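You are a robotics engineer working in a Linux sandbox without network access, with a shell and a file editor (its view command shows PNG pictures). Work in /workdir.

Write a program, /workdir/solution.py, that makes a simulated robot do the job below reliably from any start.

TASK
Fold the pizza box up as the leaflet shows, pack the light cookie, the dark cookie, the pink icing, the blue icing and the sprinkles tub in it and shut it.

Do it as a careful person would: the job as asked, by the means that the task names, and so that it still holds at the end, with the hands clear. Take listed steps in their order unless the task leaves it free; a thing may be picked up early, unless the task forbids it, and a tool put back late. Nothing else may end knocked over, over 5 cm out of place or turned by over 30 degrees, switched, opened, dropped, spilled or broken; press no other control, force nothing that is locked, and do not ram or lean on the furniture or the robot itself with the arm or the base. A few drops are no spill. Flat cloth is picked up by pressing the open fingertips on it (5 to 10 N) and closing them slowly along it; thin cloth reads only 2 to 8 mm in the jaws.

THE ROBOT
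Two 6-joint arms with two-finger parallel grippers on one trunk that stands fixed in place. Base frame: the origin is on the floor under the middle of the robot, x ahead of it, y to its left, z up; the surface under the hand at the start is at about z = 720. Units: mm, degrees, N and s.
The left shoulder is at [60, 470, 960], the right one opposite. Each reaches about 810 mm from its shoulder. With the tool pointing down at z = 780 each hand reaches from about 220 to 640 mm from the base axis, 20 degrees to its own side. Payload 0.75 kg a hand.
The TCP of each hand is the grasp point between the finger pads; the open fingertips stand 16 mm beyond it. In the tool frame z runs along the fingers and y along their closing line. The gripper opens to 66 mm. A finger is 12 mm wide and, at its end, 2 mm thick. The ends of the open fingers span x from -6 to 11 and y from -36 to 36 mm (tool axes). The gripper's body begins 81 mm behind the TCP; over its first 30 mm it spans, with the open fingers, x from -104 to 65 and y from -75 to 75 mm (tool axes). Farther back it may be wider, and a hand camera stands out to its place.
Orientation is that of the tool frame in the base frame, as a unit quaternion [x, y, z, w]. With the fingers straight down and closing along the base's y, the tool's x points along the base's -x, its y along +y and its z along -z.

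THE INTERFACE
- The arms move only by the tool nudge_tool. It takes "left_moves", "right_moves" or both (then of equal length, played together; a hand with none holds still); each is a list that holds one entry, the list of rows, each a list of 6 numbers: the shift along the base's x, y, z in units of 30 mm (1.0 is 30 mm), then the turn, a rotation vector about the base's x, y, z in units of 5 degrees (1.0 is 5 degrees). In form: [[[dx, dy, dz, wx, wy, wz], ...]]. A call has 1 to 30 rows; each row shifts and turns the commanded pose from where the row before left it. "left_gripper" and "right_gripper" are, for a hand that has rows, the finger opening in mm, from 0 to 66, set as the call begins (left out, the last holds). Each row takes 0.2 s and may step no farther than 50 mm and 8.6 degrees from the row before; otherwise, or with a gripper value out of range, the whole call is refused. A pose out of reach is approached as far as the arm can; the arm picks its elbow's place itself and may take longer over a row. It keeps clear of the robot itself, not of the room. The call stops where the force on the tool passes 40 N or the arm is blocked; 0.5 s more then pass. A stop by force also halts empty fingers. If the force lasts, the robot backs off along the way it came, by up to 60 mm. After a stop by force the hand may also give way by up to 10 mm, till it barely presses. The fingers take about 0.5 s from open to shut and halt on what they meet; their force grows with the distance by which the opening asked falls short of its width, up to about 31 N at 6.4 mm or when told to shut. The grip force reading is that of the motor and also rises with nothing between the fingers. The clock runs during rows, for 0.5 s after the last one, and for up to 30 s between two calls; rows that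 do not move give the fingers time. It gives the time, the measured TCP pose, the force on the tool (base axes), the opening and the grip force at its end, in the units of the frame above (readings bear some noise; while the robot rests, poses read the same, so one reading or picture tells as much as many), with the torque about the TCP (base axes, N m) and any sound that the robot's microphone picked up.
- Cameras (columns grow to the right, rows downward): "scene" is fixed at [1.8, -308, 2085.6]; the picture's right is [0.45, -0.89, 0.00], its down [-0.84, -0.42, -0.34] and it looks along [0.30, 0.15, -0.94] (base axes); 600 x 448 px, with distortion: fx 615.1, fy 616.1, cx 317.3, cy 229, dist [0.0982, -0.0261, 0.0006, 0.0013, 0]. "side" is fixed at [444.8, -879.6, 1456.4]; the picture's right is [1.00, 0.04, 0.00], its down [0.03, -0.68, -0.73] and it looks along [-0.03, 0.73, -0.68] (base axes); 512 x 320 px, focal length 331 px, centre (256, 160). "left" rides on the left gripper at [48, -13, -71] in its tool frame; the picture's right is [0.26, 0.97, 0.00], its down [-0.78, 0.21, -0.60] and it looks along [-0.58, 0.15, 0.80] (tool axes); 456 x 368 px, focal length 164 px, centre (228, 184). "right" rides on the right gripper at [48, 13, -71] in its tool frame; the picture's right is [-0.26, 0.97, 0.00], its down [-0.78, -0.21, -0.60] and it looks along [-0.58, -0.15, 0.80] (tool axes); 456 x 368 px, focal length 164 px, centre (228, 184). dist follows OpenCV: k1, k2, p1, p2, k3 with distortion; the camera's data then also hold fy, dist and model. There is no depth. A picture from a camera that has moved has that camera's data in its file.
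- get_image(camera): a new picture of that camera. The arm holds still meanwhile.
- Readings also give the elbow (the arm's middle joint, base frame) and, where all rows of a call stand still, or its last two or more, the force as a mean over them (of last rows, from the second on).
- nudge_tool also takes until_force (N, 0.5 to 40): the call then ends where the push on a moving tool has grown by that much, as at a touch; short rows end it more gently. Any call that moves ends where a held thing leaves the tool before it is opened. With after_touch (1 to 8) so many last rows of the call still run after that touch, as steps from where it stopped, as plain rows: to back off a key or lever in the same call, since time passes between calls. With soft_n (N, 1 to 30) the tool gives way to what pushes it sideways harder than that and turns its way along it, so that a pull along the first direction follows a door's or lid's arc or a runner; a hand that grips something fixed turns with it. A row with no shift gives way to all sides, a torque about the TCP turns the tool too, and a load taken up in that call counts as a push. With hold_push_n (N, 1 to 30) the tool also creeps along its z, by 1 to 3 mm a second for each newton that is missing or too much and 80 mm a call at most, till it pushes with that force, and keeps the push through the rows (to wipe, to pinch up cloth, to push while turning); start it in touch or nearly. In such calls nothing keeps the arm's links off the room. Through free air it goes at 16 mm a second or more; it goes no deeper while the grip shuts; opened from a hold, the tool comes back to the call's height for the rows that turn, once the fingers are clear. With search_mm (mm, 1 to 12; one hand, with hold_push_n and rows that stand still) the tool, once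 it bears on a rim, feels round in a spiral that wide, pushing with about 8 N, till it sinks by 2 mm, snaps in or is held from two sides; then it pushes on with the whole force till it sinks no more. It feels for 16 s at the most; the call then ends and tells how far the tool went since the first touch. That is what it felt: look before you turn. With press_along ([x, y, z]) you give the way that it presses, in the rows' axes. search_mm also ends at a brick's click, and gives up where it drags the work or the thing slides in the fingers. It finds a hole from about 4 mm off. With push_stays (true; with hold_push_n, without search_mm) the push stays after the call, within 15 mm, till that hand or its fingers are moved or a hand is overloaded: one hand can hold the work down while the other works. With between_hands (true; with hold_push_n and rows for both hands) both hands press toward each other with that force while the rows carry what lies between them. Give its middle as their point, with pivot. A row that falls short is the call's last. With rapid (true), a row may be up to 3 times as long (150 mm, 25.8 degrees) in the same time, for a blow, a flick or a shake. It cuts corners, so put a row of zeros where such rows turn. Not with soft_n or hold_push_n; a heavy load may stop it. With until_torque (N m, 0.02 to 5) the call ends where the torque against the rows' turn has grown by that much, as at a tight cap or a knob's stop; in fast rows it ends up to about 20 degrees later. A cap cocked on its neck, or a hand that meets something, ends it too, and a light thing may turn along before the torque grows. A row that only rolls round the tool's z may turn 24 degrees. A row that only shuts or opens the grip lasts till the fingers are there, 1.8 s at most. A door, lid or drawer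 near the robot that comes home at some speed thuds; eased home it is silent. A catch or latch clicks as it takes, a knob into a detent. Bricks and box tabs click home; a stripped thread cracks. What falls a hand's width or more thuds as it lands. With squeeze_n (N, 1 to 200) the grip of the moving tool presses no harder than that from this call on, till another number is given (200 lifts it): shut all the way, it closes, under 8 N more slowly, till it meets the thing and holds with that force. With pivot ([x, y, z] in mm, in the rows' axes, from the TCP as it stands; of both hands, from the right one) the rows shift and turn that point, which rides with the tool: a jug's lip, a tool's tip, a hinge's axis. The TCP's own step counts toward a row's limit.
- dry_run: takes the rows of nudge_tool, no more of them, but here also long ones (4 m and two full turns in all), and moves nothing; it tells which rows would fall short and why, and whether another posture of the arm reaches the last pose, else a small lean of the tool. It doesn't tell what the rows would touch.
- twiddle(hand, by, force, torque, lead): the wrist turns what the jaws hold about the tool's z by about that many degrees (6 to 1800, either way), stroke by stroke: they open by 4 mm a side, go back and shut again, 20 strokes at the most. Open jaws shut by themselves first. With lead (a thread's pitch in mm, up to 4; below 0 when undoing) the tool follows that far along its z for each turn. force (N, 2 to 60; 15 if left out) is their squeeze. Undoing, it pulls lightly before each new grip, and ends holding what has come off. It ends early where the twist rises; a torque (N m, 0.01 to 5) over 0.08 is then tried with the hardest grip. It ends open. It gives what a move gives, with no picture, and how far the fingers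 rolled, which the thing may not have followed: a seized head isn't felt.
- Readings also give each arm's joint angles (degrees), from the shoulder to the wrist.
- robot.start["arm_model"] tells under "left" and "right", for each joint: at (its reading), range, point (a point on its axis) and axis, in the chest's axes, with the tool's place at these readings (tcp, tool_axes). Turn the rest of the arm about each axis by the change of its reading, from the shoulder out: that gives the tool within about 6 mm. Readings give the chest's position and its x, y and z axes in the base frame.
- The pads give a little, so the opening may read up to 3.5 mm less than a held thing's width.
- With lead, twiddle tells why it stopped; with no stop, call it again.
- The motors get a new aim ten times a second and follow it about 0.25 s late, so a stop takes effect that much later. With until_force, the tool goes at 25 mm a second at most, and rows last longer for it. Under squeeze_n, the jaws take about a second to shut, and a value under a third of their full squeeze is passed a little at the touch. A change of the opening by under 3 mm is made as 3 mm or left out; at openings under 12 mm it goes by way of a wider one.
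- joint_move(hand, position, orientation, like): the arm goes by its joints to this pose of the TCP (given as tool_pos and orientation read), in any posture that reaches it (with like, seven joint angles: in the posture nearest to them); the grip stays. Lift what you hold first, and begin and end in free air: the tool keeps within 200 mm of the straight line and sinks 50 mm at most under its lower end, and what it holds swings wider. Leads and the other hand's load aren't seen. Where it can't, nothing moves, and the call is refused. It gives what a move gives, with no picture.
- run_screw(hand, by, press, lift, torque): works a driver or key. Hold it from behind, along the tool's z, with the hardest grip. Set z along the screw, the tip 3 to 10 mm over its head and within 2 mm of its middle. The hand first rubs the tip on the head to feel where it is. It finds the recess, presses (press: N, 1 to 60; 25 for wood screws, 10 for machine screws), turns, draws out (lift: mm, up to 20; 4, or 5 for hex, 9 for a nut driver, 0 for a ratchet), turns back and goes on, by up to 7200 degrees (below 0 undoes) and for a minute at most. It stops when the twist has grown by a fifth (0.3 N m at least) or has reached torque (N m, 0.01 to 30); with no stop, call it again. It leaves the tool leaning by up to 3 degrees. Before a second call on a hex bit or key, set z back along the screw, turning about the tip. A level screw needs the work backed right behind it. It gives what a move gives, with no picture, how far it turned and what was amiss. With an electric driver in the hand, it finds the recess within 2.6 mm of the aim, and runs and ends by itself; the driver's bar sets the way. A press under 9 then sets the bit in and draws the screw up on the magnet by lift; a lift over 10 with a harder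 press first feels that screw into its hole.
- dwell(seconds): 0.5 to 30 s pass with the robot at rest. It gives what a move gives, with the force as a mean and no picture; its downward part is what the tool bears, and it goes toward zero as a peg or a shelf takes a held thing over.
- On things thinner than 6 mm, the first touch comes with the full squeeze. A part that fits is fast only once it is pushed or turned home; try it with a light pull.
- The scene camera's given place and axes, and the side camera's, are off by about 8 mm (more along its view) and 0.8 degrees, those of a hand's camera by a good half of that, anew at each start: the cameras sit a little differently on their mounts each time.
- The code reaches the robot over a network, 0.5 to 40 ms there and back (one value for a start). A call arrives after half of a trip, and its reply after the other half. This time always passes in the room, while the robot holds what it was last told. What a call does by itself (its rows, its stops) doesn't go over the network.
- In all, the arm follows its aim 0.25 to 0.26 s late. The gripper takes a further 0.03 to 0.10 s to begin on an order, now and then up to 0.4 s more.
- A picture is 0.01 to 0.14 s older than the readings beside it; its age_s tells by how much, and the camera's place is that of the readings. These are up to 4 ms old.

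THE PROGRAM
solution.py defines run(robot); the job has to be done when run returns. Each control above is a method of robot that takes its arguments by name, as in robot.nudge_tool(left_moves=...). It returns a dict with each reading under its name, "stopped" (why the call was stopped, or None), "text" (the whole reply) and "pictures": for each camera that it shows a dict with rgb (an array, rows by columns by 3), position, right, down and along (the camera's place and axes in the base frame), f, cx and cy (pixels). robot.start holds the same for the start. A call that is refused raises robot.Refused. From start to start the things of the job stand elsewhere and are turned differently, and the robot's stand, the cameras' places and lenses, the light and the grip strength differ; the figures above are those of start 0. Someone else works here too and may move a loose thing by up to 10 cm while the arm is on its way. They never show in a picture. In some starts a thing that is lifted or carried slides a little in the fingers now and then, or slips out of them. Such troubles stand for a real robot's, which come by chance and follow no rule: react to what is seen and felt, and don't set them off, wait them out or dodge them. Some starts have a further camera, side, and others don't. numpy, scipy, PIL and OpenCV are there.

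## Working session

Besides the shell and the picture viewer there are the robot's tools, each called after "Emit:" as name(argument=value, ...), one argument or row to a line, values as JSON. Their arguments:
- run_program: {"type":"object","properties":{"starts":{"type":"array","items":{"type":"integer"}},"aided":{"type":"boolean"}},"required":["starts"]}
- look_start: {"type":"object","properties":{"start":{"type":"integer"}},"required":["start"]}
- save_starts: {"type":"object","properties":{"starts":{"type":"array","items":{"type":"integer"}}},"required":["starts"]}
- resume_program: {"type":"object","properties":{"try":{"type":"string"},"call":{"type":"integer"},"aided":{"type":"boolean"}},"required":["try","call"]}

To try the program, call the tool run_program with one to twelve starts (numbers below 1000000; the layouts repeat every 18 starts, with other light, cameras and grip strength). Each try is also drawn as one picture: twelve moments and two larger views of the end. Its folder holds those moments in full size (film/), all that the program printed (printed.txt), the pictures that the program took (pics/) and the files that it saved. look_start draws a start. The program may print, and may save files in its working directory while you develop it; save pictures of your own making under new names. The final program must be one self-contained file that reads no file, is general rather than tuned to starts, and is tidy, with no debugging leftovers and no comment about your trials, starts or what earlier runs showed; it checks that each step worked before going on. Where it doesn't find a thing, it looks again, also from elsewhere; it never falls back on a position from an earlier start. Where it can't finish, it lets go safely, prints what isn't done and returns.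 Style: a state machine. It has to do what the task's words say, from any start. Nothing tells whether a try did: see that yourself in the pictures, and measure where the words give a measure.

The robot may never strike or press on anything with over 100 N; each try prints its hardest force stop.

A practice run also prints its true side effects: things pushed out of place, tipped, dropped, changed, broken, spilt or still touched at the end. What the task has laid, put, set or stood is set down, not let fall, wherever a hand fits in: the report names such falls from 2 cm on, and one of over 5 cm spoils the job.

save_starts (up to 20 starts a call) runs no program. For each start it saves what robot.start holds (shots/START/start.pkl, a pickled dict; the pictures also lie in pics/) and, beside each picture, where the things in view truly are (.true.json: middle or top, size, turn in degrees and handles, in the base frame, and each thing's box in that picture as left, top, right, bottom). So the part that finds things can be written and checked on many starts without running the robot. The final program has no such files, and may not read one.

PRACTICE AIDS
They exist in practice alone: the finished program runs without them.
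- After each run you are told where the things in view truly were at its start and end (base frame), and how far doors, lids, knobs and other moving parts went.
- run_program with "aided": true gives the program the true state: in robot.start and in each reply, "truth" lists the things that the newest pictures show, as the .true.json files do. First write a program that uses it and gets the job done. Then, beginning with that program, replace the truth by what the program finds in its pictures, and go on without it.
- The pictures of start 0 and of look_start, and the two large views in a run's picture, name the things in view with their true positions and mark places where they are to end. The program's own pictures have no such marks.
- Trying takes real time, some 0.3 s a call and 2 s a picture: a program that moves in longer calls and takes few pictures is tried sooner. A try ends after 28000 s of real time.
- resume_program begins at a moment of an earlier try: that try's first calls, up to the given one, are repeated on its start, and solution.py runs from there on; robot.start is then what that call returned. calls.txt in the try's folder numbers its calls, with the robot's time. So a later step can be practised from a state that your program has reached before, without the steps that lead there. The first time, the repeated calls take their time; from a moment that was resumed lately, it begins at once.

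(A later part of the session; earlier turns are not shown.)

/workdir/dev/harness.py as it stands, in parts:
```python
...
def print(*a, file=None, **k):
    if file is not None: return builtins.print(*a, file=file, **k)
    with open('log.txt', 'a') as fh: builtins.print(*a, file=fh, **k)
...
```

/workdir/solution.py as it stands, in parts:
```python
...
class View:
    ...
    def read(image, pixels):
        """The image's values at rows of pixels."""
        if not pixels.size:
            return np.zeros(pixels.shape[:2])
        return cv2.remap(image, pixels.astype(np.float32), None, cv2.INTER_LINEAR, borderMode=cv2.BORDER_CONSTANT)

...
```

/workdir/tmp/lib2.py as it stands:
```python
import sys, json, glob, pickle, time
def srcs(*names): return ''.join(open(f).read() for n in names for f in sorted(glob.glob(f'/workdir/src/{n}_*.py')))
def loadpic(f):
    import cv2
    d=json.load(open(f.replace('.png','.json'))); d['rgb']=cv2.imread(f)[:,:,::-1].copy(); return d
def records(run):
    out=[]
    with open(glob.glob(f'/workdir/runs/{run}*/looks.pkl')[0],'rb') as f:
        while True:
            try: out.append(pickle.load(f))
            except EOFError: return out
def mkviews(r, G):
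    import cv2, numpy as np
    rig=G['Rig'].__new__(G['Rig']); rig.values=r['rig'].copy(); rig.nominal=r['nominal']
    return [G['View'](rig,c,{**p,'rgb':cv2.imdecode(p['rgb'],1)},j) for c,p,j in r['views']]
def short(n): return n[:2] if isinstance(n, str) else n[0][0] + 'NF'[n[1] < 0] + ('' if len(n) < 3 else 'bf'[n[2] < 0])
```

```bash
cd /workdir && sed -n 1,200p tmp/dry.py | head -90; tail -c 300 src/e_bench.py | cat -A | tail -6; grep -n -B3 '^# -----' solution.py | head -70
```

```text
"""Kinematic dry run: no physics, the card does what is expected."""
from lib2 import *
exec(''.join(open(f).read() for f in sorted(glob.glob('/workdir/src/*.py'))))
np.set_printoptions(suppress=True,precision=0,linewidth=200)
start=pickle.load(open('/workdir/shots/13/start.pkl','rb'))
class R0: start=start; Refused=KeyError
ST=dict(m=99,low=99,calls=0,x=0); W={}
def track_(s):
    ST['m']=min(ST['m'],s.margin(s.aim)); ST['low']=min(ST['low'],(hull(s.aim)[2:,2]-HULL[2:,3]).min()-TABLE); ST['x']=max(ST['x'],(hull(s.aim)[:,0]+HULL[:,3]).max())
Arm.joints=property(lambda s:s.__dict__.get('q',np.delete(start[s.hand+'_joint angles'],2)*JOINT_SIGN[s.hand]))
Arm.gap=property(lambda s:s.__dict__.get('g',66))
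def send(s,rows,gap=None,squeeze=200):
    ST['calls']+=1; s.clicks+=1
    if gap is not None: s.g={4:52.,6:40.}.get(squeeze) or (gap+8 if squeeze==12 and gap else s.g if gap==0 and 20<s.gap<43 and s.gap!=30 and s.gap!=34 and s.gap!=40 else {0:2.}.get(gap,gap))
def jump(s,pose): s.q=s.solve(pose); s.command=links(s.hand,s.feed())[0]; ST['calls']+=1; track_(s)
_rows=Arm.rows
def rows(s): track_(s); return _rows(s)
Arm.send=send; Arm.jump=jump; Arm.hold=lambda s,t:None; Arm.rows=rows
Bench.view=lambda s,c:None; agreement=lambda *a:1.; support=lambda b,v:-abs(b.values-W['job'].box.values).sum()
Job.things_show=lambda s:False
find_thing=lambda v,t,m,h,floor=4,d=0:vec(*W[t.name][:2],TABLE+floor); find_tray=lambda v:W['tray']
_tr=Job.transfer
def tr(s,arm,thing,goal,a,b):
    _tr(s,arm,thing,goal,a,b); W[thing.name]=goal; ST['note']=f"{arm.hand[0].upper()}{'' if s.in_box(goal,0) else goal[:2]} t{np.degrees(np.arccos(-a[2,2])):.0f}"
Job.transfer=tr
def track(b,*a):
    return b.with_angles({'back':17}) if b['back']==20 else b
L=pickle.load(open('/workdir/tmp/layouts.pkl','rb'))
FOLDED={**{e:88 for e in EARS},('side',1):89,('side',-1):89,'front':90,'ridge':82,'inner':97,'back':18,'lid':-2,('wing',1):90,('wing',-1):90,'flap':68}
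def dry(st,place=None,state='sides',angles={},loud=True,fault=0):
    T=L[st]; W.update({t.name:np.array(T[t.name]['centre']) for t in THINGS}); b=T['pizza box']
    c=np.mean([W[t.name][:2] for t in THINGS],0); yaw=T['pink icing']['yaw']; u=turn(yaw*Z)[:2,:2]; c=c+u@vec(0,8.7)
    W['tray']=np.array([c+u@vec(85*i,135*j) for i,j in((1,1),(1,-1),(-1,-1),(-1,1))],np.float32)
    J=W['job']=Job(R0); J.rig.values[:24]=fault; J.tray=W['tray']; J.box=Box.flat(*(place or (*b['centre'][:2],b['yaw']%360))).with_angles(angles); J.state=state
    for a in (J.left,J.right): a.jump(PARKED[a.hand])
    for n in 'move_blank move_box start_side lift_side stand_side fold_ear tip_over raise_front roll_front lock_front level_ridge fold_wing fold_flap lift_lid pack shut_lid press_lid'.split():
        def g(*a,_f=getattr(J,n),_n=n):
            ST.update(m=99,low=99,x=0,note='')
            try: out=_f(*a)
            except Trouble as e: ST.setdefault('bad',Counter())[_n,type(e).__name__[0],str(a[0])[:16] if a else '']+=1; raise
            if loud: print(f"{_n[:6]}{ST['note'] or [int(x) for x in (a[0][:2] if 'move' in _n else a)]} m{ST['m']:.0f}"+f" z{ST['low']:.0f} x{ST['x']:.0f}"*(loud>1),end='; ')
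            return out
        setattr(J,n,g)
    ST['calls']=0; t0=time.time(); print(st,round(W['tray'][:,1].min()),end=' '); J.run(); print('->',J.state,ST['calls'],dict(ST.pop('bad',{})))
if __name__=='__main__':
    if len(sys.argv)==1: dry(15,loud=2)
    elif sys.argv[1]=='pack':
        for st in L: dry(st,(402,-215,187),'packing',FOLDED)
    elif sys.argv[1]=='mc':
        rng=np.random.default_rng(int(sys.argv[2]))
        for st in list(L)*2: dry(st,loud=False,fault=rng.normal(size=24)*Rig.DOUBT[:24]*.9)
    else:
        for st in L: dry(st,loud=False)
$
    def unpin(self):$
        self.left.shift(45 * Z, push=0 * Z)$
        self.park(self.left)$
$
$
12-from scipy.spatial.transform import Rotation
13-
14-
15:# ---------------------------------------------------------------------------------------- geometry
--
75-    return [slide(axis) for axis in R.T] + [spin(axis, point) for axis in R.T]
76-
77-
78:# ---------------------------------------------------------------------------------------- the arms
--
315-            self.send(self.rows())
316-
317-
318:# ---------------------------------------------------------------------------------------- the card
--
502-        return (crosses & (hit == np.arange(len(self.R))[:, None])).any(0)
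503-
504-
505:# ---------------------------------------------------------------------------------------- seeing the card
--
806-    return max(found, key=lambda box: support(box, views))
807-
808-
809:# ---------------------------------------------------------------------------------------- seeing the things
--
871-    if not patches:
872-        raise Trouble('the tray is not to be seen')
873-    return (cv2.boxPoints(cv2.minAreaRect(np.concatenate(patches)))[:, ::-1] + places[0, 0, :2]).astype(np.float32)
874:# ---------------------------------------------------------------------------------------- looking and getting about
--
1044-        self.park(self.left)
1045-
1046-
1047:# ---------------------------------------------------------------------------------------- folding
--
1498-        self.unpin()
1499-
1500-
1501:# ---------------------------------------------------------------------------------------- packing
--
1682-            arm.line(pose, step=12)
1683-
1684-
1685:# ---------------------------------------------------------------------------------------- shutting
--
1817-        arm.line(above, push=0 * Z)
1818-        self.pressed = True
1819-
1820:# ---------------------------------------------------------------------------------------- the state machine
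```

```bash
cd /workdir && python3 - <<'E'
import glob
fs=sorted(glob.glob('src/*.py'))
for k,f in enumerate(fs):
    s=open(f).read().strip('\n')
    open(f,'w').write(s+('\n\n\n' if k<len(fs)-1 else '\n'))
E
cat src/*.py > solution.py; grep -n -B3 '^# -----' solution.py | grep -c '^[0-9]*-$'; awk 'length>135' solution.py | wc -l; python3 -c "import runpy;runpy.run_path('solution.py');print('loads')"; grep -n -E "open\(|pickle|truth|start [0-9]|trial|run [0-9]" solution.py; python3 tmp/dry.py all | cut -c1-220; python3 tmp/dry.py mc 3 | grep -v -e '-> done' | cut -c1-250
```

```text
20
1
loads
0 70 -> done 457 {('move_box', 'U', '[ 405. -325.  16'): 1}
1 82 -> done 457 {('move_box', 'U', '[ 405. -325.  16'): 1}
2 -35 -> done 457 {('move_box', 'U', '[ 405. -325.  16'): 1}
3 8 -> done 499 {('move_box', 'U', '[ 405. -325.  16'): 1}
4 1 -> done 457 {('move_box', 'U', '[ 405. -325.  16'): 1}
5 -41 -> done 499 {('move_box', 'U', '[ 405. -325.  16'): 1}
6 -58 -> done 487 {('move_box', 'U', '[ 405. -325.  16'): 1}
7 -30 -> done 457 {('move_box', 'U', '[ 405. -325.  16'): 1}
8 71 -> done 457 {('move_box', 'U', '[ 405. -325.  16'): 1}
9 20 -> done 471 {('move_box', 'U', '[ 405. -325.  16'): 1}
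10 49 -> done 457 {('move_box', 'U', '[ 405. -325.  16'): 1}
11 -30 -> done 457 {('move_box', 'U', '[ 405. -325.  16'): 1}
12 -2 -> done 499 {('move_box', 'U', '[ 405. -325.  16'): 1}
13 125 -> done 457 {('move_box', 'U', '[ 405. -325.  16'): 1}
14 -57 -> done 457 {('move_box', 'U', '[ 405. -325.  16'): 1}
15 -106 -> done 450 {('start_side', 'U', '1'): 1, ('move_box', 'U', '[ 405. -331.  16'): 1, ('fold_flap', 'U', ''): 1}
16 12 -> done 457 {('move_box', 'U', '[ 405. -325.  16'): 1}
17 44 -> done 471 {('move_box', 'U', '[ 405. -325.  16'): 1}
```

```bash
cd /workdir && cp solution.py keep/solution_121.py && rm -rf keep/src_121 && cp -r src keep/src_121 && md5sum solution.py
```

```text
5433e9d8e126738446a1ecadc7b964af  solution.py
```

Emit:
run_program(
  starts=[209,210,211,213,214,215,216,217,218,219,220,221],
)

```text
start 209: the program ran to its end; ended at 1405 s after 857 calls; force stops 0; side effects: none; picture: runs/121_start209/film.png
truly, at the start (base frame, mm): pizza box middle [306.0, -295.0, 721.0], turned 175.0 degrees; light cookie middle [283.0, 93.0, 732.0], turned -90.0 degrees; pizza box inside top [306.0, -297.0, 723.0], turned 175.0 degrees; dark cookie middle [295.0, 17.0, 732.0], turned -70.0 degrees; pink icing middle [370.0, 93.0, 735.0], turned -90.0 degrees; blue icing middle [380.0, 17.0, 735.0], turned -90.0 degrees; sprinkles tub middle [453.0, 55.0, 735.0], turned -90.0 degrees; teal party tray middle [365.0, 55.0, 725.0], turned -90.0 degrees; pizza box left side middle [422.0, -306.0, 721.0], turned to 0.0 degrees (shut 90.0, open 0.0); pizza box left back ear middle [411.0, -425.0, 721.0], turned to 0.0 degrees (shut 90.0, open 0.0); pizza box inner wall middle [322.0, -121.0, 721.0], turned to 0.0 degrees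 (shut 90.0, open 0.0); pizza box wall top middle [320.0, -148.0, 721.0], turned to -0.0 degrees (shut 90.0, open 0.0); pizza box left front ear middle [432.0, -184.0, 721.0], turned to -0.0 degrees (shut 90.0, open 0.0); pizza box back wall middle [296.0, -416.0, 721.0], turned to -0.0 degrees (shut 90.0, open 0.0); pizza box front wall middle [317.0, -175.0, 721.0], turned to -0.0 degrees (shut 90.0, open 0.0); pizza box left lid wing middle [390.0, -543.0, 721.0], turned to 0.0 degrees (shut 90.0, open 0.0)
truly, at the end (base frame, mm): pizza box middle [375.0, -151.0, 721.0], turned -176.0 degrees; light cookie middle [336.0, -185.0, 731.0], turned -92.0 degrees; pizza box inside top [375.0, -153.0, 723.0], turned -176.0 degrees; dark cookie middle [334.0, -117.0, 731.0], turned -72.0 degrees; pink icing middle [432.0, -204.0, 734.0], turned -179.0 degrees; blue icing middle [403.0, -147.0, 734.0], turned -43.0 degrees; sprinkles tub middle [415.0, -94.0, 734.0], turned -60.0 degrees; lighting board middle [535.0, 565.0, 767.0], turned -180.0 degrees; teal party tray middle [368.0, 62.0, 725.0], turned -90.0 degrees
truly, parts that move: pizza box left side turns from 90 (shut) to 0 (open) degrees: 0 at the start, 0 to 144.2 on the way, 89.4 at the end; pizza box left back ear turns from 90 (shut) to 0 (open) degrees: 0 at the start, -18.4 to 151 on the way, 89.6 at the end; pizza box inner wall turns from 90 (shut) to 0 (open) degrees: 0 at the start, 0 to 107.8 on the way, 95.3 at the end; pizza box wall top turns from 90 (shut) to 0 (open) degrees: -0 at the start, -0 to 98.3 on the way, 83.8 at the end; pizza box left front ear turns from 90 (shut) to 0 (open) degrees: -0 at the start, -18 to 152.1 on the way, 89.6 at the end; pizza box back wall turns from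 90 (shut) to 0 (open) degrees: -0 at the start, -2.1 to 90.5 on the way, 89.6 at the end; pizza box front wall turns from 90 (shut) to 0 (open) degrees: -0 at the start, -3.7 to 90.8 on the way, 89.4 at the end; pizza box left lid wing turns from 90 (shut) to 0 (open) degrees: 0 at the start, 0 to 149.9 on the way, 89.4 at the end

start 210: the program ran to its end; ended at 1544 s after 983 calls; force stops 0; side effects: none; picture: runs/121_start210/film.png
truly, at the start (base frame, mm): pizza box middle [442.0, -243.0, 721.0], turned 148.0 degrees; light cookie middle [392.0, 157.0, 732.0], turned -100.0 degrees; pizza box inside top [441.0, -245.0, 723.0], turned 148.0 degrees; dark cookie middle [390.0, 81.0, 732.0], turned -80.0 degrees; pink icing middle [478.0, 142.0, 735.0], turned -100.0 degrees; blue icing middle [474.0, 65.0, 735.0], turned -100.0 degrees; sprinkles tub middle [552.0, 89.0, 735.0], turned -100.0 degrees; pizza box right side middle [344.0, -182.0, 721.0], turned to 0.0 degrees (shut 90.0, open 0.0); pizza box right front ear middle [409.0, -78.0, 721.0], turned to -0.0 degrees (shut 90.0, open 0.0); pizza box right back ear middle [280.0, -284.0, 721.0], turned to 0.0 degrees (shut 90.0, open 0.0); pizza box front wall middle [506.0, -141.0, 721.0], turned to -0.0 degrees (shut 90.0, open 0.0); pizza box back wall middle [378.0, -346.0, 721.0], turned to -0.0 degrees (shut 90.0, open 0.0); pizza box wall top middle [521.0, -118.0, 721.0], turned to -0.0 degrees (shut 90.0, open 0.0); pizza box inner wall middle [535.0, -95.0, 721.0], turned to 0.0 degrees (shut 90.0, open 0.0); pizza box left side middle [540.0, -305.0, 721.0], turned to 0.0 degrees (shut 90.0, open 0.0); teal party tray middle [466.0, 105.0, 725.0], turned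 -100.0 degrees
truly, at the end (base frame, mm): pizza box middle [361.0, -159.0, 721.0], turned -177.0 degrees; light cookie middle [327.0, -203.0, 731.0], turned 75.0 degrees; pizza box inside top [362.0, -161.0, 723.0], turned -177.0 degrees; dark cookie middle [324.0, -123.0, 731.0], turned -35.0 degrees; pink icing middle [410.0, -212.0, 734.0], turned 135.0 degrees; blue icing middle [390.0, -158.0, 734.0], turned -71.0 degrees; sprinkles tub middle [405.0, -108.0, 734.0], turned 173.0 degrees; teal party tray middle [470.0, 107.0, 725.0], turned -101.0 degrees; lighting board middle [585.0, 615.0, 767.0], turned -180.0 degrees
truly, parts that move: pizza box right side turns from 90 (shut) to 0 (open) degrees: 0 at the start, -0.1 to 145.5 on the way, 90.6 at the end; pizza box right front ear turns from 90 (shut) to 0 (open) degrees: -0 at the start, -21.5 to 152.3 on the way, 89.6 at the end; pizza box right back ear turns from 90 (shut) to 0 (open) degrees: 0 at the start, -21.9 to 151.4 on the way, 90 at the end; pizza box front wall turns from 90 (shut) to 0 (open) degrees: -0 at the start, -3.4 to 90.6 on the way, 89.4 at the end; pizza box back wall turns from 90 (shut) to 0 (open) degrees: -0 at the start, -2.2 to 90.5 on the way, 89 at the end; pizza box wall top turns from 90 (shut) to 0 (open) degrees: -0 at the start, -0 to 97.6 on the way, 82.9 at the end; pizza box inner wall turns from 90 (shut) to 0 (open) degrees: 0 at the start, 0 to 108.5 on the way, 96.2 at the end; pizza box left side turns from 90 (shut) to 0 (open) degrees: 0 at the start, 0 to 145.4 on the way, 89.4 at the end

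start 211: the program ran to its end; ended at 1387 s after 856 calls; force stops 0; side effects: none; picture: runs/121_start211/film.png
truly, at the start (base frame, mm): pizza box middle [358.0, -161.0, 721.0], turned -180.0 degrees; light cookie middle [331.0, 256.0, 732.0], turned -92.0 degrees; pizza box inside top [358.0, -163.0, 723.0], turned -180.0 degrees; dark cookie middle [341.0, 179.0, 732.0], turned -72.0 degrees; pink icing middle [418.0, 253.0, 735.0], turned -92.0 degrees; blue icing middle [426.0, 176.0, 735.0], turned -92.0 degrees; sprinkles tub middle [500.0, 212.0, 735.0], turned -92.0 degrees; pizza box front wall middle [358.0, -40.0, 721.0], turned to -0.0 degrees (shut 90.0, open 0.0); pizza box wall top middle [358.0, -13.0, 721.0], turned to -0.0 degrees (shut 90.0, open 0.0); pizza box inner wall middle [358.0, 14.0, 721.0], turned to 0.0 degrees (shut 90.0, open 0.0); pizza box right front ear middle [242.0, -39.0, 721.0], turned to -0.0 degrees (shut 90.0, open 0.0); teal party tray middle [412.0, 215.0, 725.0], turned -92.0 degrees; pizza box left front ear middle [473.0, -38.0, 721.0], turned to -0.0 degrees (shut 90.0, open 0.0); pizza box right side middle [243.0, -162.0, 721.0], turned to 0.0 degrees (shut 90.0, open 0.0); pizza box left side middle [474.0, -161.0, 721.0], turned to 0.0 degrees (shut 90.0, open 0.0); pizza box back wall middle [359.0, -282.0, 721.0], turned to -0.0 degrees (shut 90.0, open 0.0)
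truly, at the end (base frame, mm): pizza box middle [370.0, -156.0, 721.0], turned -178.0 degrees; light cookie middle [337.0, -199.0, 731.0], turned -169.0 degrees; pizza box inside top [370.0, -157.0, 723.0], turned -178.0 degrees; dark cookie middle [333.0, -125.0, 731.0], turned 15.0 degrees; pink icing middle [422.0, -210.0, 734.0], turned 176.0 degrees; blue icing middle [401.0, -161.0, 734.0], turned -137.0 degrees; sprinkles tub middle [414.0, -114.0, 734.0], turned -154.0 degrees; teal party tray middle [416.0, 212.0, 725.0], turned -92.0 degrees
truly, parts that move: pizza box front wall turns from 90 (shut) to 0 (open) degrees: -0 at the start, -2.8 to 90.6 on the way, 89.4 at the end; pizza box wall top turns from 90 (shut) to 0 (open) degrees: -0 at the start, -0 to 97.8 on the way, 84.7 at the end; pizza box inner wall turns from 90 (shut) to 0 (open) degrees: 0 at the start, 0 to 107.2 on the way, 94.4 at the end; pizza box right front ear turns from 90 (shut) to 0 (open) degrees: -0 at the start, -20.3 to 151.7 on the way, 89.6 at the end; pizza box left front ear turns from 90 (shut) to 0 (open) degrees: -0 at the start, -20.5 to 151.1 on the way, 89.6 at the end; pizza box right side turns from 90 (shut) to 0 (open) degrees: 0 at the start, 0 to 145 on the way, 89.9 at the end; pizza box left side turns from 90 (shut) to 0 (open) degrees: 0 at the start, 0 to 145.1 on the way, 89.8 at the end; pizza box back wall turns from 90 (shut) to 0 (open) degrees: -0 at the start, -2.2 to 90.5 on the way, 87.5 at the end

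start 213: the program ran to its end; ended at 1588 s after 1006 calls; force stops 0; side effects: none; picture: runs/121_start213/film.png
truly, at the start (base frame, mm): pizza box middle [383.0, -336.0, 721.0], turned 171.0 degrees; light cookie middle [342.0, 52.0, 732.0], turned -100.0 degrees; pizza box inside top [382.0, -337.0, 723.0], turned 171.0 degrees; dark cookie middle [341.0, -25.0, 732.0], turned -80.0 degrees; pink icing middle [427.0, 37.0, 735.0], turned -100.0 degrees; blue icing middle [425.0, -39.0, 735.0], turned -100.0 degrees; sprinkles tub middle [503.0, -14.0, 735.0], turned -100.0 degrees; teal party tray middle [416.0, 1.0, 725.0], turned -100.0 degrees; pizza box front wall middle [401.0, -216.0, 721.0], turned to -0.0 degrees (shut 90.0, open 0.0); pizza box left side middle [497.0, -353.0, 721.0], turned to 0.0 degrees (shut 90.0, open 0.0); pizza box wall top middle [406.0, -189.0, 721.0], turned to -0.0 degrees (shut 90.0, open 0.0); pizza box right side middle [268.0, -318.0, 721.0], turned to 0.0 degrees (shut 90.0, open 0.0); pizza box back wall middle [364.0, -455.0, 721.0], turned to -0.0 degrees (shut 90.0, open 0.0); pizza box left front ear middle [516.0, -233.0, 721.0], turned to -0.0 degrees (shut 90.0, open 0.0); pizza box inner wall middle [410.0, -163.0, 721.0], turned to 0.0 degrees (shut 90.0, open 0.0); pizza box right front ear middle [287.0, -197.0, 721.0], turned to -0.0 degrees (shut 90.0, open 0.0)
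truly, at the end (base frame, mm): pizza box middle [356.0, -221.0, 721.0], turned -172.0 degrees; light cookie middle [324.0, -263.0, 731.0], turned -18.0 degrees; pizza box inside top [356.0, -222.0, 723.0], turned -172.0 degrees; dark cookie middle [317.0, -196.0, 731.0], turned -160.0 degrees; pink icing middle [410.0, -262.0, 734.0], turned -51.0 degrees; blue icing middle [394.0, -222.0, 734.0], turned 176.0 degrees; sprinkles tub middle [403.0, -162.0, 734.0], turned -54.0 degrees; pizza box lid flap middle [399.0, -543.0, 793.0], turned to 68.7 degrees (shut 90.0, open 0.0); pizza box right lid wing middle [300.0, -462.0, 773.0], turned to 90.0 degrees (shut 90.0, open 0.0); pizza box lid middle [387.0, -451.0, 754.0], turned to -2.5 degrees (shut 90.0, open 0.0); pizza box left lid wing middle [473.0, -439.0, 773.0], turned to 90.3 degrees (shut 90.0, open 0.0); lighting board middle [585.0, 515.0, 767.0], turned -180.0 degrees; pizza box back wall middle [372.0, -340.0, 728.0], turned to 14.9 degrees (shut 90.0, open 0.0); pizza box right back ear middle [304.0, -324.0, 746.0], turned to 84.5 degrees (shut 90.0, open 0.0); pizza box left back ear middle [432.0, -305.0, 746.0], turned to 89.4 degrees (shut 90.0, open 0.0); teal party tray middle [418.0, 3.0, 725.0], turned -99.0 degrees
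truly, parts that move: pizza box front wall turns from 90 (shut) to 0 (open) degrees: -0 at the start, -2.9 to 90.6 on the way, 89.4 at the end; pizza box left side turns from 90 (shut) to 0 (open) degrees: 0 at the start, 0 to 144.8 on the way, 89.5 at the end; pizza box wall top turns from 90 (shut) to 0 (open) degrees: -0 at the start, -0 to 98.6 on the way, 85.9 at the end; pizza box right side turns from 90 (shut) to 0 (open) degrees: 0 at the start, 0 to 143.4 on the way, 89.1 at the end; pizza box back wall turns from 90 (shut) to 0 (open) degrees: -0 at the start, -2.3 to 48.6 on the way, 14.9 at the end; pizza box left front ear turns from 90 (shut) to 0 (open) degrees: -0 at the start, -19.8 to 151.6 on the way, 89.6 at the end; pizza box inner wall turns from 90 (shut) to 0 (open) degrees: 0 at the start, 0 to 107.7 on the way, 93.2 at the end; pizza box right front ear turns from 90 (shut) to 0 (open) degrees: -0 at the start, -15.9 to 153 on the way, 89.6 at the end
Not done: lid

start 214: the program ran to its end; ended at 1517 s after 923 calls; force stops 0; side effects: none; picture: runs/121_start214/film.png
truly, at the start (base frame, mm): pizza box middle [307.0, -263.0, 721.0], turned 158.0 degrees; light cookie middle [281.0, 150.0, 732.0], turned -94.0 degrees; pizza box inside top [307.0, -264.0, 723.0], turned 158.0 degrees; dark cookie middle [288.0, 73.0, 732.0], turned -74.0 degrees; pink icing middle [368.0, 144.0, 735.0], turned -94.0 degrees; blue icing middle [372.0, 67.0, 735.0], turned -94.0 degrees; sprinkles tub middle [448.0, 100.0, 735.0], turned -94.0 degrees; teal party tray middle [360.0, 106.0, 725.0], turned -94.0 degrees; pizza box front wall middle [352.0, -150.0, 721.0], turned to -0.0 degrees (shut 90.0, open 0.0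); pizza box wall top middle [362.0, -125.0, 721.0], turned to -0.0 degrees (shut 90.0, open 0.0); pizza box inner wall middle [372.0, -100.0, 721.0], turned to -0.0 degrees (shut 90.0, open 0.0); pizza box left front ear middle [460.0, -191.0, 721.0], turned to -0.0 degrees (shut 90.0, open 0.0); pizza box left side middle [415.0, -305.0, 721.0], turned to 0.0 degrees (shut 90.0, open 0.0); pizza box right front ear middle [245.0, -106.0, 721.0], turned to -0.0 degrees (shut 90.0, open 0.0); pizza box right side middle [200.0, -220.0, 721.0], turned to 0.0 degrees (shut 90.0, open 0.0); pizza box back wall middle [263.0, -375.0, 721.0], turned to -0.0 degrees (shut 90.0, open 0.0)
truly, at the end (base frame, mm): pizza box middle [373.0, -146.0, 721.0], turned -176.0 degrees; light cookie middle [339.0, -186.0, 731.0], turned -77.0 degrees; pizza box inside top [373.0, -148.0, 723.0], turned -176.0 degrees; dark cookie middle [336.0, -112.0, 731.0], turned -58.0 degrees; pink icing middle [430.0, -196.0, 734.0], turned 178.0 degrees; blue icing middle [405.0, -147.0, 734.0], turned 176.0 degrees; sprinkles tub middle [412.0, -92.0, 734.0], turned -63.0 degrees; teal party tray middle [359.0, 104.0, 725.0], turned -94.0 degrees; lighting board middle [535.0, 615.0, 767.0], turned -180.0 degrees
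truly, parts that move: pizza box front wall turns from 90 (shut) to 0 (open) degrees: -0 at the start, -3.4 to 90.7 on the way, 89.4 at the end; pizza box wall top turns from 90 (shut) to 0 (open) degrees: -0 at the start, -0 to 98 on the way, 86.2 at the end; pizza box inner wall turns from 90 (shut) to 0 (open) degrees: -0 at the start, -0 to 105.3 on the way, 92.9 at the end; pizza box left front ear turns from 90 (shut) to 0 (open) degrees: -0 at the start, -18.7 to 149.1 on the way, 89.6 at the end; pizza box left side turns from 90 (shut) to 0 (open) degrees: 0 at the start, 0 to 144.4 on the way, 89.4 at the end; pizza box right front ear turns from 90 (shut) to 0 (open) degrees: -0 at the start, -19.3 to 151.6 on the way, 89.6 at the end; pizza box right side turns from 90 (shut) to 0 (open) degrees: 0 at the start, 0 to 144.6 on the way, 89.4 at the end; pizza box back wall turns from 90 (shut) to 0 (open) degrees: -0 at the start, -2.4 to 90.5 on the way, 90 at the end

start 215: the program ran to its end; ended at 1582 s after 985 calls; force stops 0; side effects: none; picture: runs/121_start215/film.png
truly, at the start (base frame, mm): pizza box middle [302.0, -185.0, 721.0], turned -177.0 degrees; light cookie middle [352.0, 228.0, 732.0], turned -108.0 degrees; pizza box inside top [302.0, -187.0, 723.0], turned -177.0 degrees; dark cookie middle [341.0, 152.0, 732.0], turned -88.0 degrees; pink icing middle [435.0, 202.0, 735.0], turned -108.0 degrees; blue icing middle [422.0, 126.0, 735.0], turned -108.0 degrees; sprinkles tub middle [503.0, 140.0, 735.0], turned -108.0 degrees; teal party tray middle [419.0, 167.0, 725.0], turned -108.0 degrees; pizza box front wall middle [295.0, -65.0, 721.0], turned to -0.0 degrees (shut 90.0, open 0.0); pizza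 box wall top middle [294.0, -37.0, 721.0], turned to -0.0 degrees (shut 90.0, open 0.0); pizza box left side middle [417.0, -179.0, 721.0], turned to 0.0 degrees (shut 90.0, open 0.0); pizza box left front ear middle [410.0, -57.0, 721.0], turned to -0.0 degrees (shut 90.0, open 0.0); pizza box inner wall middle [292.0, -10.0, 721.0], turned to 0.0 degrees (shut 90.0, open 0.0); pizza box right front ear middle [180.0, -70.0, 721.0], turned to -0.0 degrees (shut 90.0, open 0.0); pizza box right side middle [186.0, -192.0, 721.0], turned to 0.0 degrees (shut 90.0, open 0.0); pizza box back wall middle [309.0, -306.0, 721.0], turned to -0.0 degrees (shut 90.0, open 0.0)
truly, at the end (base frame, mm): pizza box middle [373.0, -153.0, 721.0], turned -177.0 degrees; light cookie middle [343.0, -200.0, 731.0], turned -44.0 degrees; pizza box inside top [373.0, -155.0, 723.0], turned -177.0 degrees; dark cookie middle [337.0, -125.0, 731.0], turned -177.0 degrees; pink icing middle [426.0, -211.0, 734.0], turned 178.0 degrees; blue icing middle [406.0, -157.0, 734.0], turned -44.0 degrees; sprinkles tub middle [422.0, -113.0, 734.0], turned -136.0 degrees; teal party tray middle [424.0, 164.0, 725.0], turned -108.0 degrees; lighting board middle [535.0, 665.0, 767.0], turned -180.0 degrees
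truly, parts that move: pizza box front wall turns from 90 (shut) to 0 (open) degrees: -0 at the start, -3.4 to 90.6 on the way, 89.5 at the end; pizza box wall top turns from 90 (shut) to 0 (open) degrees: -0 at the start, -0 to 97.8 on the way, 80.4 at the end; pizza box left side turns from 90 (shut) to 0 (open) degrees: 0 at the start, 0 to 144.5 on the way, 89.8 at the end; pizza box left front ear turns from 90 (shut) to 0 (open) degrees: -0 at the start, -18.7 to 150 on the way, 89.6 at the end; pizza box inner wall turns from 90 (shut) to 0 (open) degrees: 0 at the start, 0 to 110 on the way, 98.6 at the end; pizza box right front ear turns from 90 (shut) to 0 (open) degrees: -0 at the start, -20.9 to 151.9 on the way, 89.6 at the end; pizza box right side turns from 90 (shut) to 0 (open) degrees: 0 at the start, 0 to 145.2 on the way, 89.4 at the end; pizza box back wall turns from 90 (shut) to 0 (open) degrees: -0 at the start, -2.1 to 90.5 on the way, 89.7 at the end

start 216: the program ran to its end; ended at 1413 s after 883 calls; force stops 0; side effects: none; picture: runs/121_start216/film.png
truly, at the start (base frame, mm): pizza box middle [364.0, -161.0, 721.0], turned 161.0 degrees; light cookie middle [333.0, 193.0, 732.0], turned -90.0 degrees; pizza box inside top [363.0, -163.0, 723.0], turned 161.0 degrees; dark cookie middle [345.0, 117.0, 732.0], turned -70.0 degrees; pink icing middle [420.0, 193.0, 735.0], turned -90.0 degrees; blue icing middle [430.0, 117.0, 735.0], turned -90.0 degrees; sprinkles tub middle [503.0, 155.0, 735.0], turned -90.0 degrees; pizza box front wall middle [403.0, -47.0, 721.0], turned to -0.0 degrees (shut 90.0, open 0.0); pizza box left side middle [474.0, -199.0, 721.0], turned to 0.0 degrees (shut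 90.0, open 0.0); pizza box wall top middle [412.0, -21.0, 721.0], turned to -0.0 degrees (shut 90.0, open 0.0); pizza box left front ear middle [513.0, -83.0, 721.0], turned to -0.0 degrees (shut 90.0, open 0.0); pizza box right side middle [255.0, -124.0, 721.0], turned to 0.0 degrees (shut 90.0, open 0.0); pizza box inner wall middle [420.0, 4.0, 721.0], turned to 0.0 degrees (shut 90.0, open 0.0); pizza box back wall middle [325.0, -276.0, 721.0], turned to -0.0 degrees (shut 90.0, open 0.0); pizza box right front ear middle [294.0, -8.0, 721.0], turned to -0.0 degrees (shut 90.0, open 0.0); pizza box left back ear middle [435.0, -312.0, 721.0], turned to 0.0 degrees (shut 90.0, open 0.0)
truly, at the end (base frame, mm): pizza box middle [369.0, -155.0, 721.0], turned -178.0 degrees; light cookie middle [336.0, -195.0, 731.0], turned -60.0 degrees; pizza box inside top [369.0, -157.0, 723.0], turned -178.0 degrees; dark cookie middle [331.0, -120.0, 731.0], turned 18.0 degrees; pink icing middle [418.0, -209.0, 734.0], turned -165.0 degrees; blue icing middle [398.0, -151.0, 734.0], turned -132.0 degrees; sprinkles tub middle [419.0, -113.0, 734.0], turned -118.0 degrees; teal party tray middle [419.0, 153.0, 725.0], turned -90.0 degrees
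truly, parts that move: pizza box front wall turns from 90 (shut) to 0 (open) degrees: -0 at the start, -4.3 to 90.6 on the way, 89.4 at the end; pizza box left side turns from 90 (shut) to 0 (open) degrees: 0 at the start, 0 to 145 on the way, 89.8 at the end; pizza box wall top turns from 90 (shut) to 0 (open) degrees: -0 at the start, -0 to 98 on the way, 84.5 at the end; pizza box left front ear turns from 90 (shut) to 0 (open) degrees: -0 at the start, -20.2 to 151.9 on the way, 89.6 at the end; pizza box right side turns from 90 (shut) to 0 (open) degrees: 0 at the start, 0 to 145.2 on the way, 90.3 at the end; pizza box inner wall turns from 90 (shut) to 0 (open) degrees: 0 at the start, 0 to 107.8 on the way, 94.6 at the end; pizza box back wall turns from 90 (shut) to 0 (open) degrees: -0 at the start, -2.4 to 90.5 on the way, 87.5 at the end; pizza box right front ear turns from 90 (shut) to 0 (open) degrees: -0 at the start, -21.1 to 151.8 on the way, 89.6 at the end

start 217: the program ran to its end; ended at 1431 s after 882 calls; force stops 0; side effects: none; picture: runs/121_start217/film.png
truly, at the start (base frame, mm): pizza box middle [375.0, -152.0, 721.0], turned 146.0 degrees; light cookie middle [335.0, 212.0, 732.0], turned -92.0 degrees; pizza box inside top [374.0, -153.0, 723.0], turned 146.0 degrees; dark cookie middle [344.0, 136.0, 732.0], turned -72.0 degrees; pink icing middle [421.0, 209.0, 735.0], turned -92.0 degrees; blue icing middle [429.0, 133.0, 735.0], turned -92.0 degrees; sprinkles tub middle [503.0, 168.0, 735.0], turned -92.0 degrees; teal party tray middle [415.0, 171.0, 725.0], turned -92.0 degrees; pizza box right side middle [280.0, -86.0, 721.0], turned to 0.0 degrees (shut 90.0, open 0.0); pizza box right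 front ear middle [349.0, 15.0, 721.0], turned to 0.0 degrees (shut 90.0, open 0.0); pizza box inner wall middle [474.0, -7.0, 721.0], turned to -0.0 degrees (shut 90.0, open 0.0); pizza box right back ear middle [212.0, -186.0, 721.0], turned to 0.0 degrees (shut 90.0, open 0.0); pizza box wall top middle [459.0, -29.0, 721.0], turned to -0.0 degrees (shut 90.0, open 0.0); pizza box back wall middle [307.0, -251.0, 721.0], turned to -0.0 degrees (shut 90.0, open 0.0); pizza box front wall middle [444.0, -52.0, 721.0], turned to -0.0 degrees (shut 90.0, open 0.0); pizza box left side middle [471.0, -217.0, 721.0], turned to -0.0 degrees (shut 90.0, open 0.0)
truly, at the end (base frame, mm): pizza box middle [372.0, -157.0, 721.0], turned -177.0 degrees; light cookie middle [340.0, -197.0, 731.0], turned -63.0 degrees; pizza box inside top [372.0, -158.0, 723.0], turned -177.0 degrees; dark cookie middle [334.0, -120.0, 731.0], turned 16.0 degrees; pink icing middle [422.0, -210.0, 734.0], turned -168.0 degrees; blue icing middle [404.0, -160.0, 734.0], turned -153.0 degrees; sprinkles tub middle [415.0, -111.0, 734.0], turned -122.0 degrees; teal party tray middle [419.0, 168.0, 725.0], turned -92.0 degrees
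truly, parts that move: pizza box right side turns from 90 (shut) to 0 (open) degrees: 0 at the start, 0 to 145.6 on the way, 89.9 at the end; pizza box right front ear turns from 90 (shut) to 0 (open) degrees: 0 at the start, -21.9 to 152.1 on the way, 89.6 at the end; pizza box inner wall turns from 90 (shut) to 0 (open) degrees: -0 at the start, -0 to 108.6 on the way, 97.6 at the end; pizza box right back ear turns from 90 (shut) to 0 (open) degrees: 0 at the start, -22.4 to 151.3 on the way, 89.4 at the end; pizza box wall top turns from 90 (shut) to 0 (open) degrees: -0 at the start, -0 to 98.1 on the way, 81.5 at the end; pizza box back wall turns from 90 (shut) to 0 (open) degrees: -0 at the start, -2.2 to 90.5 on the way, 87.5 at the end; pizza box front wall turns from 90 (shut) to 0 (open) degrees: -0 at the start, -2.7 to 90.6 on the way, 89.5 at the end; pizza box left side turns from 90 (shut) to 0 (open) degrees: -0 at the start, -0 to 145.7 on the way, 89.9 at the end
packing: the blue icing has been moved

start 218: the program ran to its end; ended at 1406 s after 884 calls; force stops 0; side effects: none; picture: runs/121_start218/film.png
truly, at the start (base frame, mm): pizza box middle [408.0, -250.0, 721.0], turned 148.0 degrees; light cookie middle [328.0, 92.0, 732.0], turned -86.0 degrees; pizza box inside top [407.0, -251.0, 723.0], turned 148.0 degrees; dark cookie middle [345.0, 17.0, 732.0], turned -66.0 degrees; pink icing middle [415.0, 98.0, 735.0], turned -86.0 degrees; blue icing middle [430.0, 23.0, 735.0], turned -86.0 degrees; sprinkles tub middle [500.0, 65.0, 735.0], turned -86.0 degrees; pizza box right front ear middle [374.0, -85.0, 721.0], turned to -0.0 degrees (shut 90.0, open 0.0); pizza box front wall middle [472.0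, -147.0, 721.0], turned to -0.0 degrees (shut 90.0, open 0.0); pizza box right side middle [310.0, -189.0, 721.0], turned to 0.0 degrees (shut 90.0, open 0.0); pizza box wall top middle [486.0, -124.0, 721.0], turned to -0.0 degrees (shut 90.0, open 0.0); pizza box inner wall middle [500.0, -101.0, 721.0], turned to 0.0 degrees (shut 90.0, open 0.0); pizza box left front ear middle [571.0, -206.0, 721.0], turned to -0.0 degrees (shut 90.0, open 0.0); pizza box left side middle [506.0, -311.0, 721.0], turned to 0.0 degrees (shut 90.0, open 0.0); pizza box right back ear middle [247.0, -291.0, 721.0], turned to 0.0 degrees (shut 90.0, open 0.0); pizza box back wall middle [344.0, -352.0, 721.0], turned to -0.0 degrees (shut 90.0, open 0.0)
truly, at the end (base frame, mm): pizza box middle [374.0, -153.0, 721.0], turned -177.0 degrees; light cookie middle [341.0, -192.0, 731.0], turned -41.0 degrees; pizza box inside top [374.0, -155.0, 723.0], turned -177.0 degrees; dark cookie middle [339.0, -117.0, 731.0], turned -6.0 degrees; pink icing middle [425.0, -202.0, 734.0], turned -176.0 degrees; blue icing middle [408.0, -156.0, 734.0], turned -173.0 degrees; sprinkles tub middle [419.0, -107.0, 734.0], turned 153.0 degrees; teal party tray middle [416.0, 64.0, 725.0], turned -86.0 degrees; lighting board middle [585.0, 565.0, 767.0], turned -180.0 degrees
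truly, parts that move: pizza box right front ear turns from 90 (shut) to 0 (open) degrees: -0 at the start, -19.8 to 151.9 on the way, 89.6 at the end; pizza box front wall turns from 90 (shut) to 0 (open) degrees: -0 at the start, -4 to 90.6 on the way, 89.5 at the end; pizza box right side turns from 90 (shut) to 0 (open) degrees: 0 at the start, 0 to 144.9 on the way, 91.5 at the end; pizza box wall top turns from 90 (shut) to 0 (open) degrees: -0 at the start, -0 to 97.7 on the way, 81.2 at the end; pizza box inner wall turns from 90 (shut) to 0 (open) degrees: 0 at the start, 0 to 108.3 on the way, 97.8 at the end; pizza box left front ear turns from 90 (shut) to 0 (open) degrees: -0 at the start, -20.6 to 150.1 on the way, 89.6 at the end; pizza box left side turns from 90 (shut) to 0 (open) degrees: 0 at the start, 0 to 145.1 on the way, 89.6 at the end; pizza box right back ear turns from 90 (shut) to 0 (open) degrees: 0 at the start, -20.2 to 150.5 on the way, 89.5 at the end

start 219: the program ran to its end; ended at 1535 s after 966 calls; force stops 0; side effects: none; picture: runs/121_start219/film.png
truly, at the start (base frame, mm): pizza box middle [413.0, -246.0, 721.0], turned 165.0 degrees; light cookie middle [524.0, 62.0, 732.0], turned 82.0 degrees; pizza box inside top [413.0, -248.0, 723.0], turned 165.0 degrees; dark cookie middle [523.0, 139.0, 732.0], turned 102.0 degrees; pink icing middle [438.0, 74.0, 735.0], turned 82.0 degrees; blue icing middle [439.0, 151.0, 735.0], turned 82.0 degrees; sprinkles tub middle [361.0, 123.0, 735.0], turned 82.0 degrees; teal party tray middle [448.0, 111.0, 725.0], turned 82.0 degrees; pizza box right side middle [301.0, -217.0, 721.0], turned to 0.0 degrees (shut 90.0, open 0.0); pizza box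 front wall middle [444.0, -129.0, 721.0], turned to -0.0 degrees (shut 90.0, open 0.0); pizza box right front ear middle [332.0, -98.0, 721.0], turned to -0.0 degrees (shut 90.0, open 0.0); pizza box inner wall middle [457.0, -77.0, 721.0], turned to 0.0 degrees (shut 90.0, open 0.0); pizza box wall top middle [451.0, -103.0, 721.0], turned to -0.0 degrees (shut 90.0, open 0.0); pizza box right back ear middle [271.0, -333.0, 721.0], turned to 0.0 degrees (shut 90.0, open 0.0); pizza box back wall middle [382.0, -363.0, 721.0], turned to -0.0 degrees (shut 90.0, open 0.0); pizza box left side middle [525.0, -275.0, 721.0], turned to 0.0 degrees (shut 90.0, open 0.0)
truly, at the end (base frame, mm): pizza box middle [375.0, -147.0, 721.0], turned -177.0 degrees; light cookie middle [339.0, -190.0, 731.0], turned 114.0 degrees; pizza box inside top [375.0, -149.0, 723.0], turned -177.0 degrees; dark cookie middle [334.0, -112.0, 731.0], turned 135.0 degrees; pink icing middle [426.0, -198.0, 734.0], turned -7.0 degrees; blue icing middle [407.0, -146.0, 734.0], turned 37.0 degrees; sprinkles tub middle [415.0, -98.0, 734.0], turned 112.0 degrees; teal party tray middle [449.0, 111.0, 725.0], turned 81.0 degrees; lighting board middle [535.0, 615.0, 767.0], turned -180.0 degrees; pizza box wall top middle [369.0, -54.0, 770.0], turned to 84.2 degrees (shut 90.0, open 0.0)
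truly, parts that move: pizza box right side turns from 90 (shut) to 0 (open) degrees: 0 at the start, 0 to 145.3 on the way, 90.1 at the end; pizza box front wall turns from 90 (shut) to 0 (open) degrees: -0 at the start, -3.2 to 90.6 on the way, 89.4 at the end; pizza box right front ear turns from 90 (shut) to 0 (open) degrees: -0 at the start, -21.3 to 152.2 on the way, 89.6 at the end; pizza box inner wall turns from 90 (shut) to 0 (open) degrees: 0 at the start, 0 to 106.6 on the way, 94.9 at the end; pizza box wall top turns from 90 (shut) to 0 (open) degrees: -0 at the start, -0 to 98.4 on the way, 84.2 at the end; pizza box right back ear turns from 90 (shut) to 0 (open) degrees: 0 at the start, -21.7 to 150.8 on the way, 89.6 at the end; pizza box back wall turns from 90 (shut) to 0 (open) degrees: -0 at the start, -2.2 to 90.5 on the way, 88.3 at the end; pizza box left side turns from 90 (shut) to 0 (open) degrees: 0 at the start, 0 to 145.3 on the way, 89.5 at the end

start 220: the program ran to its end; ended at 1666 s after 982 calls; force stops 0; side effects: kit box was dropped, not set down; picture: runs/121_start220/film.png
truly, at the start (base frame, mm): pizza box middle [411.0, -230.0, 721.0], turned 166.0 degrees; light cookie middle [283.0, 139.0, 732.0], turned -94.0 degrees; pizza box inside top [411.0, -231.0, 723.0], turned 166.0 degrees; dark cookie middle [290.0, 62.0, 732.0], turned -74.0 degrees; pink icing middle [369.0, 133.0, 735.0], turned -94.0 degrees; blue icing middle [375.0, 57.0, 735.0], turned -94.0 degrees; sprinkles tub middle [450.0, 90.0, 735.0], turned -94.0 degrees; teal party tray middle [362.0, 96.0, 725.0], turned -94.0 degrees; pizza box right side middle [299.0, -202.0, 721.0], turned to 0.0 degrees (shut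 90.0, open 0.0); pizza box right front ear middle [329.0, -83.0, 721.0], turned to -0.0 degrees (shut 90.0, open 0.0); pizza box front wall middle [440.0, -113.0, 721.0], turned to -0.0 degrees (shut 90.0, open 0.0); pizza box wall top middle [447.0, -86.0, 721.0], turned to -0.0 degrees (shut 90.0, open 0.0); pizza box inner wall middle [453.0, -60.0, 721.0], turned to 0.0 degrees (shut 90.0, open 0.0); pizza box right back ear middle [270.0, -318.0, 721.0], turned to 0.0 degrees (shut 90.0, open 0.0); pizza box back wall middle [382.0, -347.0, 721.0], turned to -0.0 degrees (shut 90.0, open 0.0); pizza box left side middle [523.0, -258.0, 721.0], turned to 0.0 degrees (shut 90.0, open 0.0)
truly, at the end (base frame, mm): pizza box middle [413.0, -381.0, 722.0], turned -174.0 degrees; light cookie middle [283.0, 139.0, 732.0], turned -94.0 degrees; pizza box inside top [413.0, -383.0, 723.0], turned -174.0 degrees; dark cookie middle [290.0, 62.0, 732.0], turned -74.0 degrees; pink icing middle [369.0, 133.0, 735.0], turned -94.0 degrees; blue icing middle [375.0, 57.0, 735.0], turned -94.0 degrees; sprinkles tub middle [450.0, 90.0, 735.0], turned -94.0 degrees; pizza box lid flap middle [449.0, -726.0, 722.0], turned to 1.3 degrees (shut 90.0, open 0.0); pizza box lid middle [437.0, -616.0, 721.0], turned to 0.0 degrees (shut 90.0, open 0.0); pizza box right lid wing middle [333.0, -630.0, 722.0], turned to 0.5 degrees (shut 90.0, open 0.0); pizza box left lid wing middle [543.0, -608.0, 722.0], turned to 0.7 degrees (shut 90.0, open 0.0); pizza box right back ear middle [357.0, -482.0, 747.0], turned to 86.9 degrees (shut 90.0, open 0.0); pizza box back wall middle [426.0, -501.0, 722.0], turned to -0.0 degrees (shut 90.0, open 0.0); pizza box left back ear middle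 [488.0, -468.0, 747.0], turned to 88.1 degrees (shut 90.0, open 0.0); teal party tray middle [362.0, 96.0, 725.0], turned -94.0 degrees; pizza box right side middle [321.0, -390.0, 746.0], turned to 86.7 degrees (shut 90.0, open 0.0)
truly, parts that move: pizza box right side turns from 90 (shut) to 0 (open) degrees: 0 at the start, 0 to 144.9 on the way, 86.7 at the end; pizza box right front ear turns from 90 (shut) to 0 (open) degrees: -0 at the start, -20 to 152.2 on the way, 88.2 at the end; pizza box front wall turns from 90 (shut) to 0 (open) degrees: -0 at the start, -3.6 to 90.8 on the way, 52.2 at the end; pizza box wall top turns from 90 (shut) to 0 (open) degrees: -0 at the start, -4.5 to 97.7 on the way, 24 at the end; pizza box inner wall turns from 90 (shut) to 0 (open) degrees: 0 at the start, 0 to 130.2 on the way, 68.6 at the end; pizza box right back ear turns from 90 (shut) to 0 (open) degrees: 0 at the start, -20.4 to 150.3 on the way, 86.9 at the end; pizza box back wall turns from 90 (shut) to 0 (open) degrees: -0 at the start, -2.2 to 3.5 on the way, -0 at the end; pizza box left side turns from 90 (shut) to 0 (open) degrees: 0 at the start, 0 to 144.9 on the way, 86.5 at the end
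front_wall: the right hand has lost its hold
Not done: front_wall, back_wall, wings, flap, packing, lid

start 221: the program ran to its end; ended at 1659 s after 1038 calls; force stops 0; side effects: none; picture: runs/121_start221/film.png
truly, at the start (base frame, mm): pizza box middle [317.0, -240.0, 721.0], turned -147.0 degrees; light cookie middle [415.0, 145.0, 732.0], turned -109.0 degrees; pizza box inside top [318.0, -241.0, 723.0], turned -147.0 degrees; dark cookie middle [402.0, 69.0, 732.0], turned -89.0 degrees; pink icing middle [497.0, 118.0, 735.0], turned -109.0 degrees; blue icing middle [483.0, 42.0, 735.0], turned -109.0 degrees; sprinkles tub middle [564.0, 55.0, 735.0], turned -109.0 degrees; teal party tray middle [480.0, 83.0, 725.0], turned -109.0 degrees; pizza box left side middle [414.0, -177.0, 721.0], turned to 0.0 degrees (shut 90.0, open 0.0); pizza box back wall middle [382.0, -341.0, 721.0], turned to -0.0 degrees (shut 90.0, open 0.0); pizza box left front ear middle [348.0, -74.0, 721.0], turned to -0.0 degrees (shut 90.0, open 0.0); pizza box left back ear middle [479.0, -279.0, 721.0], turned to 0.0 degrees (shut 90.0, open 0.0); pizza box front wall middle [252.0, -138.0, 721.0], turned to -0.0 degrees (shut 90.0, open 0.0); pizza box wall top middle [237.0, -115.0, 721.0], turned to -0.0 degrees (shut 90.0, open 0.0); pizza box right side middle [219.0, -302.0, 721.0], turned to 0.0 degrees (shut 90.0, open 0.0); pizza box inner wall middle [223.0, -92.0, 721.0], turned to 0.0 degrees (shut 90.0, open 0.0)
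truly, at the end (base frame, mm): pizza box middle [371.0, -156.0, 721.0], turned -175.0 degrees; light cookie middle [337.0, -198.0, 731.0], turned 58.0 degrees; pizza box inside top [371.0, -158.0, 723.0], turned -175.0 degrees; dark cookie middle [329.0, -121.0, 731.0], turned -21.0 degrees; pink icing middle [421.0, -203.0, 734.0], turned -151.0 degrees; sprinkles tub middle [413.0, -104.0, 734.0], turned 162.0 degrees; lighting board middle [535.0, 615.0, 767.0], turned -180.0 degrees; teal party tray middle [485.0, 83.0, 725.0], turned -109.0 degrees
truly, parts that move: pizza box left side turns from 90 (shut) to 0 (open) degrees: 0 at the start, 0 to 145 on the way, 89.6 at the end; pizza box back wall turns from 90 (shut) to 0 (open) degrees: -0 at the start, -2.3 to 90.5 on the way, 87.5 at the end; pizza box left front ear turns from 90 (shut) to 0 (open) degrees: -0 at the start, -20.2 to 151.5 on the way, 89.6 at the end; pizza box left back ear turns from 90 (shut) to 0 (open) degrees: 0 at the start, -20.6 to 150.6 on the way, 89.4 at the end; pizza box front wall turns from 90 (shut) to 0 (open) degrees: -0 at the start, -4.2 to 90.7 on the way, 89.4 at the end; pizza box wall top turns from 90 (shut) to 0 (open) degrees: -0 at the start, -0 to 97.9 on the way, 87.3 at the end; pizza box right side turns from 90 (shut) to 0 (open) degrees: 0 at the start, 0 to 144.2 on the way, 89.6 at the end; pizza box inner wall turns from 90 (shut) to 0 (open) degrees: 0 at the start, 0 to 107.1 on the way, 91.8 at the end
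wings: the card has been moved
```

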